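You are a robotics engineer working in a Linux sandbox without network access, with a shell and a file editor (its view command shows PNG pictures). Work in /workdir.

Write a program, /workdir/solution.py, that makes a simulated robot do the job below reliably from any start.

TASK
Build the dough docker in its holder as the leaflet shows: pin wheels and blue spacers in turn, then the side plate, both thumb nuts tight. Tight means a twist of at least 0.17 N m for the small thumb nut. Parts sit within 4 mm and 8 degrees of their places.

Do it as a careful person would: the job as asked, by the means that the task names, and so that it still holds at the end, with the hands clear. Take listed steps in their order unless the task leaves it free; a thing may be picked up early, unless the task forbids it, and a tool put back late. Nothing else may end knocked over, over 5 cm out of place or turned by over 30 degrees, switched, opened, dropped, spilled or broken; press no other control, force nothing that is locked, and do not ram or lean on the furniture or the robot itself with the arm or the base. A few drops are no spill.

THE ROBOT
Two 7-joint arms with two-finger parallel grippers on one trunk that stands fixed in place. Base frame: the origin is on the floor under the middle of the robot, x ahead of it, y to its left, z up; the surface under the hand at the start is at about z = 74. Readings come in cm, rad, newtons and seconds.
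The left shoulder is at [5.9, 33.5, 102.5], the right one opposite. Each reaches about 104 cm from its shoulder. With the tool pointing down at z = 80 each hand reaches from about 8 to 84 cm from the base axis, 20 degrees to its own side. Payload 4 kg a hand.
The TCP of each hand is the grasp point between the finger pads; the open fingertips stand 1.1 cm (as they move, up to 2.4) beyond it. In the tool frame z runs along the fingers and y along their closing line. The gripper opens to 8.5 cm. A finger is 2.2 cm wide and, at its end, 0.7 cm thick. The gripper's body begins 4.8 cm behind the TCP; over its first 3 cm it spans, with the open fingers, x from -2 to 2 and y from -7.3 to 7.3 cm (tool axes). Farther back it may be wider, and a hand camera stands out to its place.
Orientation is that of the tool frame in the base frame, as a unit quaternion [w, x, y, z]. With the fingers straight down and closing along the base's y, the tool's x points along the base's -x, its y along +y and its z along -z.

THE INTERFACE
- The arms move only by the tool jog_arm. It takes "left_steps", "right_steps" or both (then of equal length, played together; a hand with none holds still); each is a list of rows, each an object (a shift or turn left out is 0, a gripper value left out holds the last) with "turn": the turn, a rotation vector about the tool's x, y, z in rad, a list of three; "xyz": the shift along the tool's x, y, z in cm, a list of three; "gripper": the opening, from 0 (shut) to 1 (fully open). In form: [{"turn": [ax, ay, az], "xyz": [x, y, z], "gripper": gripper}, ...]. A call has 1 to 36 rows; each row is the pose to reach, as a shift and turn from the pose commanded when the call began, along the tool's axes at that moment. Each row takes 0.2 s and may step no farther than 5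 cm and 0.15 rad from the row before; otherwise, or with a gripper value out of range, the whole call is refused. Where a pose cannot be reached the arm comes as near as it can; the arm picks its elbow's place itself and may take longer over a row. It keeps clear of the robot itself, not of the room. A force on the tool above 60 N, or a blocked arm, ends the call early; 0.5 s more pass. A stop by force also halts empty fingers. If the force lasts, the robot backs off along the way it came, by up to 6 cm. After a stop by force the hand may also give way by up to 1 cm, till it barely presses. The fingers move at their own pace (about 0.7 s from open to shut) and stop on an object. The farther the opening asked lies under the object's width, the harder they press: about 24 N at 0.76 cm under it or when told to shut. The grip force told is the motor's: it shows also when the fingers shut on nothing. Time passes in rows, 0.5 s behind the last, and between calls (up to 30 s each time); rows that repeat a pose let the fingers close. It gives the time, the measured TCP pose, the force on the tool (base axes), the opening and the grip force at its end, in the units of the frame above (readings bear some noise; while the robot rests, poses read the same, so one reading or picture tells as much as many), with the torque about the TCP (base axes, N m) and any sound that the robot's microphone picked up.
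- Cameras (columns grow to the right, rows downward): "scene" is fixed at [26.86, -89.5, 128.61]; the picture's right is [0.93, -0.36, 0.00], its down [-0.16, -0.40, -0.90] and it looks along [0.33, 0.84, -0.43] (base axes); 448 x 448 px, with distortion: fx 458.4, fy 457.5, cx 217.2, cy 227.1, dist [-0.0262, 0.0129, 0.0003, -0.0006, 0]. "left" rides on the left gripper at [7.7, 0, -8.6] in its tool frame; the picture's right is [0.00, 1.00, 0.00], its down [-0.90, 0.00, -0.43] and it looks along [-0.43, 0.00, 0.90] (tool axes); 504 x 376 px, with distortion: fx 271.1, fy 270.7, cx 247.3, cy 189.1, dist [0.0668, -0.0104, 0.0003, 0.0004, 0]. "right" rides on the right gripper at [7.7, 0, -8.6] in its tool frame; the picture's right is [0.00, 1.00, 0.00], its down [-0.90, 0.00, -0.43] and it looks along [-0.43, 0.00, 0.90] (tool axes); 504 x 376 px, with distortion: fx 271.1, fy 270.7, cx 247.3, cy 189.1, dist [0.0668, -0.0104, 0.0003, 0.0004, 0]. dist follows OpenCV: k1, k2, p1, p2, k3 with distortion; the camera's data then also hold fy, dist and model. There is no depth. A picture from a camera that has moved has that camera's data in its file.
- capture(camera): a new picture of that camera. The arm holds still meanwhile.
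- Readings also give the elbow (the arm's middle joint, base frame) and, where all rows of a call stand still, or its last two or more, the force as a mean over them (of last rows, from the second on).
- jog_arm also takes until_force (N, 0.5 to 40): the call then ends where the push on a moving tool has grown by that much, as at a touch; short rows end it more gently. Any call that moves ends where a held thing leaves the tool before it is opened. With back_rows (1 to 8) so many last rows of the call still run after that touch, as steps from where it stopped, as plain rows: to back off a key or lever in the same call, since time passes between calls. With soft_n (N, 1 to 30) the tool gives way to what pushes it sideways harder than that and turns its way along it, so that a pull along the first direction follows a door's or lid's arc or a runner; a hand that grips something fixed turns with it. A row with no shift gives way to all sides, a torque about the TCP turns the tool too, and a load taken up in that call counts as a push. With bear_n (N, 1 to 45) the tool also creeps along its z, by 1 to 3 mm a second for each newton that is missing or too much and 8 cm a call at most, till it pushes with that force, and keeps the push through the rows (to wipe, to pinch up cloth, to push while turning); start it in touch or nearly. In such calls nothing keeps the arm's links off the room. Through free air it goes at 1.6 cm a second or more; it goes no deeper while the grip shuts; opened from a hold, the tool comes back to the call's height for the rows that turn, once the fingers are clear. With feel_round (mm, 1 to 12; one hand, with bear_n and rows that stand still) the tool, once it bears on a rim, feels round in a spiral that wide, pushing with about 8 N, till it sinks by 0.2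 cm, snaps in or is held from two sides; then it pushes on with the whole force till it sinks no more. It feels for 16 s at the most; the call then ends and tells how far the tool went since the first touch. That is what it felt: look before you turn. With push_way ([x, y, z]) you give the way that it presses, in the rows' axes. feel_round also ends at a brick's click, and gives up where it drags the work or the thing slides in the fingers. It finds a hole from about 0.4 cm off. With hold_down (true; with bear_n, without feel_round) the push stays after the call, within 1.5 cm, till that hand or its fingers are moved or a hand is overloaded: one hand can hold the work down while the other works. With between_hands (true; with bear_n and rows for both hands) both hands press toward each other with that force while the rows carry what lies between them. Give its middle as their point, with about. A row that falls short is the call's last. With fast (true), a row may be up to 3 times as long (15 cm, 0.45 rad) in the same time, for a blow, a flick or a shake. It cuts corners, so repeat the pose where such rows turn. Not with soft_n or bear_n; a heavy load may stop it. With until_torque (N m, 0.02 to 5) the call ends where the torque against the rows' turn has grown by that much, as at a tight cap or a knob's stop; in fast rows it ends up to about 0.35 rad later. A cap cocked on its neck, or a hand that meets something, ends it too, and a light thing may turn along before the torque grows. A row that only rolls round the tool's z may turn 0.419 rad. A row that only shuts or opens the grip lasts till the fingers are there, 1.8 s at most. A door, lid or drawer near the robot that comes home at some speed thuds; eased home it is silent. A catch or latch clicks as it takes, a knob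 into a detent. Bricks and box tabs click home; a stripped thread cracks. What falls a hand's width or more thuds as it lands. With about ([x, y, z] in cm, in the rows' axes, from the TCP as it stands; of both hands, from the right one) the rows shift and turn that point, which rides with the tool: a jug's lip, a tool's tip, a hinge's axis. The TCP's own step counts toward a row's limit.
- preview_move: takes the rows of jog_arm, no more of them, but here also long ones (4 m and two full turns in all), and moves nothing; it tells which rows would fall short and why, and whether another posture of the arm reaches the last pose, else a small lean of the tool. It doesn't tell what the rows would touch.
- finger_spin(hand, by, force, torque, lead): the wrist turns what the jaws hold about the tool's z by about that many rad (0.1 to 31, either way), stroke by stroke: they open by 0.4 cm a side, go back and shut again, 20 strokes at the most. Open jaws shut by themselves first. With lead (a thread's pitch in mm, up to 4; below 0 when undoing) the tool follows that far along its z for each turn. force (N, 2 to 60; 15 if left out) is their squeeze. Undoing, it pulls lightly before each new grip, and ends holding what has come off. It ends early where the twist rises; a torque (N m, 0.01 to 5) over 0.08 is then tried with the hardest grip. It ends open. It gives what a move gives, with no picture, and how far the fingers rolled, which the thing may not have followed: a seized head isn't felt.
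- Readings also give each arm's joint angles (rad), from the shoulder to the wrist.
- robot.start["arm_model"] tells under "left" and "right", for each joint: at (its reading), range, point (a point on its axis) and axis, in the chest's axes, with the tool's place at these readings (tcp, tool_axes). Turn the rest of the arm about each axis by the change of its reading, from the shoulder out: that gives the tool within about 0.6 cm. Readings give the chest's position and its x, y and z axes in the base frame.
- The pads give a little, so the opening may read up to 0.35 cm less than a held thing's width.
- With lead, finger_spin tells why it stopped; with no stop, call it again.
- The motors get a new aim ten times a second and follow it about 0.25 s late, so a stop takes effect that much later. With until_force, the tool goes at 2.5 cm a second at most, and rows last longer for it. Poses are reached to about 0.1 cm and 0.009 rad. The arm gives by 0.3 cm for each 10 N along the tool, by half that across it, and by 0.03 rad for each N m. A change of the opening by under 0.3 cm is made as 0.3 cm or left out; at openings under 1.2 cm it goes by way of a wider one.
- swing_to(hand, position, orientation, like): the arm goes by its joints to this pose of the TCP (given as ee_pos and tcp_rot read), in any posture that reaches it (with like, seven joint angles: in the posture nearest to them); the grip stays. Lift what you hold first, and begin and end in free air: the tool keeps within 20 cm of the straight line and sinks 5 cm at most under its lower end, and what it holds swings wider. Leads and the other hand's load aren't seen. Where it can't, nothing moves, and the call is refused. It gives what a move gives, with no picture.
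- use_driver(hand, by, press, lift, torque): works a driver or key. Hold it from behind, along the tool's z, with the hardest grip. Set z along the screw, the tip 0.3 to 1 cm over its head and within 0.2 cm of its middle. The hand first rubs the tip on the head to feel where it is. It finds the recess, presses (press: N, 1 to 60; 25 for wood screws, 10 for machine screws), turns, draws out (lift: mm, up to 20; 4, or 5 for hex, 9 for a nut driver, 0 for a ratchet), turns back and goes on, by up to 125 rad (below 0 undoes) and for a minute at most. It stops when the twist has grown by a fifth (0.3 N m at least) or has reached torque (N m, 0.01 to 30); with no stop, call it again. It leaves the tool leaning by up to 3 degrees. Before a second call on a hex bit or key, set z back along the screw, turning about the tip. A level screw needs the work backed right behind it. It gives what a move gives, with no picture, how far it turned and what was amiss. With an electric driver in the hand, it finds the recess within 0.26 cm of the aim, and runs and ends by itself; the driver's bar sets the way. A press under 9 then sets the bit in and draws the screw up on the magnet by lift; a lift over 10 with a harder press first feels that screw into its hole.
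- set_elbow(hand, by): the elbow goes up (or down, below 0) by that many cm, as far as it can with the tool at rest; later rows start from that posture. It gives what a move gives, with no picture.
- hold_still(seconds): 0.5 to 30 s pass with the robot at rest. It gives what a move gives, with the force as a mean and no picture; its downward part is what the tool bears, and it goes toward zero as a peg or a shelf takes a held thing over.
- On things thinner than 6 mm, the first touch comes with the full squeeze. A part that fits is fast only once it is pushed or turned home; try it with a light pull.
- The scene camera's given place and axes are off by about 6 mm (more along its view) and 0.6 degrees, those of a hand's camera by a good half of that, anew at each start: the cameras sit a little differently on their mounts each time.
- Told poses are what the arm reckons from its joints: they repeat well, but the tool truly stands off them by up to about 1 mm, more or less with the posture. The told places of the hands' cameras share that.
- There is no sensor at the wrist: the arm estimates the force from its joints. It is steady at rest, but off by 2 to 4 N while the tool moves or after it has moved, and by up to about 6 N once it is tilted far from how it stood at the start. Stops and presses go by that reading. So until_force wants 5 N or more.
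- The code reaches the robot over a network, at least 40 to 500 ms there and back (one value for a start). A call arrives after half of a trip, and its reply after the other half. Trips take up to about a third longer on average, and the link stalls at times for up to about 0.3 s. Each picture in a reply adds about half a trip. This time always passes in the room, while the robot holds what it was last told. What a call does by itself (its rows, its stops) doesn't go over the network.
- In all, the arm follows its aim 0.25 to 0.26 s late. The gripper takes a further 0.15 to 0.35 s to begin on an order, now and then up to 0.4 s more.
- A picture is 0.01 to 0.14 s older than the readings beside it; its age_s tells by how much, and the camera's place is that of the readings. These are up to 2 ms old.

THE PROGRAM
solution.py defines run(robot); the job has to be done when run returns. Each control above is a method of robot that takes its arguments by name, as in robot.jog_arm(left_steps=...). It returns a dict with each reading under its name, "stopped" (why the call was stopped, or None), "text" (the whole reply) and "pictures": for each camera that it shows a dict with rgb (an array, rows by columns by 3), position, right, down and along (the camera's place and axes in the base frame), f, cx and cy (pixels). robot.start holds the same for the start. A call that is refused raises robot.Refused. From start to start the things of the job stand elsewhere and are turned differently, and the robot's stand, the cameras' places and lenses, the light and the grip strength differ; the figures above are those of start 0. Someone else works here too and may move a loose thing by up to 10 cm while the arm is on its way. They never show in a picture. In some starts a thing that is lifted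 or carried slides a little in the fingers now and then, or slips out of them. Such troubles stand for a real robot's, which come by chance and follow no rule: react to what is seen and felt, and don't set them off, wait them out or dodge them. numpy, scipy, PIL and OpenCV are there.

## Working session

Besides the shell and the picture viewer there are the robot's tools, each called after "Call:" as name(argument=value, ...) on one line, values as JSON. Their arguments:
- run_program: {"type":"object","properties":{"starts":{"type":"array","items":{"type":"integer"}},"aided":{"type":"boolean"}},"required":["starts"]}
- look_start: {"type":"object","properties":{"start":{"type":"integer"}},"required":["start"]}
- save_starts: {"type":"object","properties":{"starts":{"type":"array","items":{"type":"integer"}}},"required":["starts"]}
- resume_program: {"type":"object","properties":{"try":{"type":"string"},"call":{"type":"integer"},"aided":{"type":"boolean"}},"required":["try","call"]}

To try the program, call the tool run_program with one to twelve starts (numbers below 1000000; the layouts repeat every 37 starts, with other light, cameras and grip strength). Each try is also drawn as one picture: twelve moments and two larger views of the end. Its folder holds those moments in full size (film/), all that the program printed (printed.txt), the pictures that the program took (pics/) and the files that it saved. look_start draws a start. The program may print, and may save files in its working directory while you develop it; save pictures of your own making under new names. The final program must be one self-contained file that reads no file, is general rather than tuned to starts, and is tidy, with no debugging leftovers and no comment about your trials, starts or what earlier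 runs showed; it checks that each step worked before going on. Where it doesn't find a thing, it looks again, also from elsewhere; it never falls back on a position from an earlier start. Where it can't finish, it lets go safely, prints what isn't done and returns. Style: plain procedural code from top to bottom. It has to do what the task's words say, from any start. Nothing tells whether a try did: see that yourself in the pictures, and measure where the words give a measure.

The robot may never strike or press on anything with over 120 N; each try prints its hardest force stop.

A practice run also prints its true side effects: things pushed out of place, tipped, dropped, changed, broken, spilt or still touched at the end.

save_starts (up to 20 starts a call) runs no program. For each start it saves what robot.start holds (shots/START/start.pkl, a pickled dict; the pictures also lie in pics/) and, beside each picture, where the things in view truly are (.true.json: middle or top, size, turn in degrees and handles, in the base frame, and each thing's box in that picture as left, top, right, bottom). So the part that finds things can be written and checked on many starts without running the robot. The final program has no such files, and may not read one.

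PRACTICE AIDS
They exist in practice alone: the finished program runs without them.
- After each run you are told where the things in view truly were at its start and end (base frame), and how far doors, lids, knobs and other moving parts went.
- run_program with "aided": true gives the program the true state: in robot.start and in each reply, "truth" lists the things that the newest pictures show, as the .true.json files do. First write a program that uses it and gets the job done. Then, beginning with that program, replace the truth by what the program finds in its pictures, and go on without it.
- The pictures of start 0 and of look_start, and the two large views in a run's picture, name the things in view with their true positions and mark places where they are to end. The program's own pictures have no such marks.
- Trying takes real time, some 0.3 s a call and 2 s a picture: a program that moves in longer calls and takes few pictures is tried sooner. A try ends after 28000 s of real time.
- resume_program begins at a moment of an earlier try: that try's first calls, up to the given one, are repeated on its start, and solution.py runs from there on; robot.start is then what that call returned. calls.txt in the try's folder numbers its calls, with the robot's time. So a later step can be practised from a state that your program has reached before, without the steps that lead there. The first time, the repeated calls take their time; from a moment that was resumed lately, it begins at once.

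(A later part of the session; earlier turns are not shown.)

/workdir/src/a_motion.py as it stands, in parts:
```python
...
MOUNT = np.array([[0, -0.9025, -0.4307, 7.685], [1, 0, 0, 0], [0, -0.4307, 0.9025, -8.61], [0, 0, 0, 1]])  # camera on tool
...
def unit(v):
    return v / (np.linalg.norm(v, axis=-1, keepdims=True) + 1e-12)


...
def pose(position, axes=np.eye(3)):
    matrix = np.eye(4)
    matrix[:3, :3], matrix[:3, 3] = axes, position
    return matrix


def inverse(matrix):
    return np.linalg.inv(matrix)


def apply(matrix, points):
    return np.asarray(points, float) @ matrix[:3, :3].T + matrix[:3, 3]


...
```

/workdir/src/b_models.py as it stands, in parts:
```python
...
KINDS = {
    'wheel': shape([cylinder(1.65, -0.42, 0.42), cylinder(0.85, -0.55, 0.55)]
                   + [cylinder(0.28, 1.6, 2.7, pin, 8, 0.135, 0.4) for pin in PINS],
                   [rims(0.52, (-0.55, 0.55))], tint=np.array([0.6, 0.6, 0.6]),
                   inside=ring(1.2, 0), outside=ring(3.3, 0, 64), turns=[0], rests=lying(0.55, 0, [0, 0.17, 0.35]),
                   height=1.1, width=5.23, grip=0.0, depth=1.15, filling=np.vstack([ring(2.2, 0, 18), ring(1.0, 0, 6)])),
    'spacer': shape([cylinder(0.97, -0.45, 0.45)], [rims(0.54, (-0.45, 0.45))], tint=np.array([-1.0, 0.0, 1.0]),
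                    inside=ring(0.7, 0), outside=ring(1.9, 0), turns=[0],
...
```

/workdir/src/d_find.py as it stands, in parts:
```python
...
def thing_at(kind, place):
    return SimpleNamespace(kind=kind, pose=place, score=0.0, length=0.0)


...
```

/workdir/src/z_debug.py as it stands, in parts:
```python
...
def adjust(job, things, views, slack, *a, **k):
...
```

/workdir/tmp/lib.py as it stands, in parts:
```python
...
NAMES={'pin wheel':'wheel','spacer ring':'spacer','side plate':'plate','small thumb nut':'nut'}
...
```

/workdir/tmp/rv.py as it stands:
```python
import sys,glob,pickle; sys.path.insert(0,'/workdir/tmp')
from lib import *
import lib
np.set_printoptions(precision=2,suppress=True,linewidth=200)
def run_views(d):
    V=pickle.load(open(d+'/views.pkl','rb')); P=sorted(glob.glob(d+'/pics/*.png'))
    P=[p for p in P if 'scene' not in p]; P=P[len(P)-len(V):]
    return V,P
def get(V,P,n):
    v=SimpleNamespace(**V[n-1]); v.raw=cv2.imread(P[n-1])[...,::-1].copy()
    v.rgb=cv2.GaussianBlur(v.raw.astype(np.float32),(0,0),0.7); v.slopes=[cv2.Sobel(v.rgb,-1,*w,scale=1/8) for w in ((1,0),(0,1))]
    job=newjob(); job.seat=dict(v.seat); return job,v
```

```bash
cd /workdir; cat > tmp/held.py <<'E'
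import sys; sys.path.insert(0,'tmp')
from rv import *
def cases(d):
    V,P=run_views(d); seq=[];ctx=None
    for l in open(d+'/log.txt'):
        if '> pick' in l: seq.append([l.split()[6].split('(')[0]]); ctx='p'; k=0
        elif '< pick' in l or '< line_up' in l: ctx=None
        elif '> line_up' in l: ctx='l'
        elif ctx and ' look ' in l:
            k+=1
            if k>1: seq[-1].append(int(l.split()[-1]))
    for kind,*ns in seq:
        if len(ns)<3: continue
        out=[]
        for n in ns[:3]:
            job,v=get(V,P,n); out.append((job,v))
        v=out[0][1]; load=inverse(v.tool)@v.fits[0][1]
        tr=[]
        for job,v in out:
            T=[t for t in v.truth if NAMES.get(t['name'])==kind]
            t=min(T,key=lambda t:np.linalg.norm(np.array(t['centre'])-v.tool[:3,3])); tr.append(apply(inverse(v.tool),t['centre']))
        yield kind,ns,load,out,np.mean(tr[1:],0),t['tilt']
def inhand(v): return SimpleNamespace(**{**vars(v),'camera':MOUNT,'tool':np.eye(4),'held':[]})
E
cat > tmp/t25.py <<'E'
from held import *
for s in (0,4,11,17,10,5):
    R={}
    for kind,ns,load,out,tr,tilt in cases(f'runs/012_start{s}'):
        los=unit(load[:3,3]-MOUNT[:3,3]); row=[]
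        for job,v in out:
            t=thing_at(kind,load); adjust(job,[t],[inhand(v)],np.diag([0.4,0.05,0.4,0.01,0.15,0.01]),(3,2,2,1.3,1.3,.9,.9))
            row.append('%5.2f/%3d'%((t.pose-load)[:3,3]@los,np.degrees(Rotation.from_matrix(t.pose[:3,:3]@load[:3,:3].T).as_rotvec()[1])))
        R.setdefault(kind,[]).append(' '.join(row)+' (%5.2f)'%((tr-load[:3,3])@los))
    for k,r in R.items(): print(s,k[:3],' | '.join(r[:4]))
E
cd tmp; ln -sfn /workdir/runs runs; python3 t25.py
```

```text
0 whe -0.07/  0 -0.03/  0 -0.07/  0 (-0.05) |  0.06/  0  0.09/  0  0.08/  0 ( 0.03) |  0.07/  0  0.05/  1  0.07/  0 ( 0.13) | -0.03/  0 -0.04/  1  0.01/  0 ( 0.03)
0 spa -0.43/  0 -0.31/  0 -0.30/  0 (-0.06) | -0.48/  0 -0.66/  0 -0.51/  0 (-0.16) | -0.49/  0 -0.41/  1 -0.43/  1 (-0.12) | -0.25/  1 -0.49/  1 -0.37/  1 (-0.03)
0 pla  0.28/-10 -0.09/  3  0.10/  0 (-0.00)
0 nut  0.03/  0  0.04/  0  0.04/ -1 (-0.04) |  0.07/  0  0.06/  0  0.06/ -1 ( 0.03)
4 whe -0.04/  0  0.02/ -1 -0.02/  0 ( 0.00) | -0.04/  1 -0.02/  1 -0.04/  1 (-0.04) | -0.07/  0 -0.06/  0 -0.05/ -1 (-0.01) | -0.01/  0 -0.05/  0 -0.06/  0 ( 0.05)
4 spa -0.40/  1 -0.18/ -3 -0.26/  0 (-0.08) | -0.37/  1 -0.53/  1 -0.38/  1 (-0.09) | -0.46/ -1 -0.18/ -2 -0.48/ -2 (-0.12) | -0.36/  1 -0.45/  2 -0.38/  1 (-0.06)
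4 pla  0.01/  0  0.04/  1  0.01/  1 (-0.03)
11 whe -0.14/  0 -0.10/  0 -0.14/  0 (-0.04) | -0.02/  0  0.01/  0 -0.03/  0 ( 0.04) | -0.04/  0 -0.03/ -1 -0.03/ -1 ( 0.07) | -0.10/  0 -0.10/  0 -0.11/ -1 (-0.08)
11 spa -0.39/  1 -0.27/  1 -0.19/  0 (-0.23) | -0.23/  0 -0.12/  0 -0.08/  0 (-0.03) | -0.14/  0 -0.12/  1 -0.06/  0 (-0.05) | -0.29/  0 -0.11/  1 -0.02/  0 (-0.02)
11 pla  0.12/ -5  0.26/ -5  0.30/ -5 (-0.08)
11 nut  0.41/  1  0.48/  1  0.25/  9 ( 0.05)
17 whe -0.03/  0 -0.01/  1 -0.07/  0 (-0.03) | -0.05/  0 -0.02/  2 -0.05/  0 (-0.01) | -0.04/  0  0.03/  1 -0.02/  0 (-0.03) | -0.02/  0 -0.01/  1 -0.03/  1 ( 0.00)
17 spa -0.30/  0 -0.23/  0 -0.26/  1 (-0.04) | -0.05/ -1 -0.12/  0 -0.26/ -2 (-0.08) | -0.27/  0 -0.20/  0 -0.23/  0 (-0.09) | -0.33/  0 -0.23/  0 -0.15/  0 (-0.00)
17 pla  0.07/ -1  0.10/  4  0.12/  1 (-0.06)
17 nut  0.03/  0 -0.01/  0  0.01/ -1 (-0.10) |  0.12/ -2  0.18/ -1  0.13/  0 (-0.06)
10 whe -0.02/  0  0.07/  0  0.02/  0 (-0.05) |  0.02/  0  0.08/  0  0.04/  0 (-0.03) |  0.04/  0  0.11/  1  0.10/  1 ( 0.05) |  0.04/  0  0.08/  0  0.04/  0 ( 0.03)
10 spa -0.40/  1 -0.23/  0 -0.12/  1 (-0.05) | -0.35/  1 -0.31/  1 -0.14/  1 (-0.10) | -0.26/  1 -0.21/  0 -0.07/  0 (-0.09) | -0.51/  0 -0.26/  1 -0.11/  1 (-0.13)
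10 pla  0.05/  0  0.09/  0  0.08/  0 (-0.03)
10 nut -0.03/  0 -0.07/  0 -0.05/ -2 (-0.01) | -0.01/  0 -0.16/  0 -0.18/ -3 (-0.04)
5 whe  0.05/  0  0.02/  2  0.05/  1 ( 0.03) |  0.06/ -1  0.04/  2  0.05/  1 ( 0.02) |  0.06/ -1  0.08/  2  0.08/  1 ( 0.04) |  0.03/  0  0.02/  0 -0.00/ -2 ( 0.01)
5 spa -0.19/  1 -0.11/  1 -0.06/  0 (-0.07) | -0.26/  0 -0.04/  0 -0.01/  0 ( 0.07) | -0.30/  0 -0.23/  0 -0.11/  0 (-0.08) | -0.47/  1 -0.28/  0  0.00/  1 (-0.13)
5 pla  0.17/ -4  0.14/ -5  0.03/ -4 (-0.05)
5 nut -0.05/  0 -0.09/  1 -0.12/ -2 (-0.03) |  0.00/ -1 -0.05/  0 -0.11/ -2 ( 0.01)
```

```bash
cd /workdir; sed -i 's/cylinder(0.97, -0.45, 0.45)/cylinder(0.99, -0.45, 0.45)/' src/b_models.py; cat > tmp/t26.py <<'E'
from held import *
for s in (0,4,11,17,10,5):
    d=f'runs/012_start{s}'; V,P=run_views(d); ns=[];on=False
    for l in open(d+'/log.txt'):
        if '> in_place' in l: on=True
        elif on and ' look ' in l: ns.append(int(l.split()[-1])); on=False
    fr=pickle.load(open(d+'/job.pkl','rb'))
    out=[]
    for k,n in enumerate(ns[:15]):
        job,v=get(V,P,n); kind,p,o,sc,_,_=v.fits[0]
        rods=pose(o[:3,3]-[0,ORDER[k][1],ORDER[k][2]])
        row=[]
        for j,dz in ((k,0),(k,1.0),(k+1,0),(k+2,0)):
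            if j>14: continue
            kd,y,z=ORDER[j]
            tried=[thing_at(kd,rods@pose([0,y,z+dz],r[:3,:3])) for r in KINDS[kd].rests[:3 if kd=='wheel' else 1]]
            for t in tried: adjust(job,[t],[v],np.diag([0.05,0.05,0.05,0,0,0.1]),others=[thing_at('rods',rods)])
            row.append('%02d'%(100*max(t.score for t in tried)))
        out.append(kind[0]+'/'.join(row))
    print(s,' '.join(out))
E
cd tmp; python3 t26.py
```

```text
0 w44/35/26/23 s60/35/22/23 w51/42/26/20 s63/31/25/21 w53/45/28/22 s58/26/21/16 w58/53/29/19 s58/26/21/13 w60/36/27/16 s53/23/21/12 w63/24/20/14 s71/40/16/13 p72/38/03/02 n59/26/02 n66/29
4 w46/36/22/21 s56/47/24/25 w45/38/20/18 s62/33/23/22 w44/43/12/18 s55/39/18/19 w49/49/17/15 s60/22/19/18 w49/20/13/17 s52/25/18/16 w49/17/11/12 s62/36/17/07 p58/36/05/04
11 w36/38/28/25 s53/32/21/21 w41/46/30/21 s54/29/19/17 w49/53/37/38 s53/29/19/16 w54/51/22/17 s47/26/17/12 w57/58/25/15 s49/24/14/14 w56/55/25/17 s54/20/34/07 p64/35/03/02 n01/01/04
17 w39/28/18/16 s57/48/23/25 w42/29/09/15 s48/45/24/22 w51/25/16/21 s52/41/22/21 w55/24/17/19 s48/25/17/17 w59/54/21/15 s48/30/20/15 w62/23/17/14 s53/22/11/09 p54/29/03/05 n62/28/05 n64/24
10 w36/32/21/20 s55/35/21/22 w40/36/17/20 s50/29/20/19 w50/26/11/18 s50/25/19/17 w50/50/11/17 s48/24/16/14 w54/23/16/15 s52/23/18/08 w57/20/11/13 s56/43/13/09 p41/23/04/04 n53/19/03 n57/24
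5 w44/34/14/21 s57/49/21/23 w43/34/19/21 s54/41/20/20 w47/28/21/19 s57/39/20/18 w57/46/27/17 s54/29/20/15 w57/51/28/15 s50/22/16/12 w58/35/27/15 s68/42/19/08 p65/46/04/03 n57/29/04 n63/25
```

```bash
cd /workdir; ls shots | tr '\n' ' '; python3 -c "
import cv2,glob,numpy as np
F=sorted(glob.glob('shots/*/pics/*scene.png'),key=lambda f:int(f.split('/')[1]))[:40]
I=[cv2.resize(cv2.imread(f),(180,180),interpolation=cv2.INTER_AREA) for f in F]
for i,f in zip(I,F): cv2.putText(i,f.split('/')[1],(2,14),0,.5,(0,0,255),1)
while len(I)%8: I.append(I[0]*0)
cv2.imwrite('tmp/o.png',np.vstack([np.hstack(I[k:k+8]) for k in range(0,len(I),8)]))"
```

```text
0 1 10 11 12 13 14 15 16 17 18 19 2 20 21 22 23 24 25 26 27 28 29 3 30 31 32 33 34 35 36 4 5 6 7 8 9 
```

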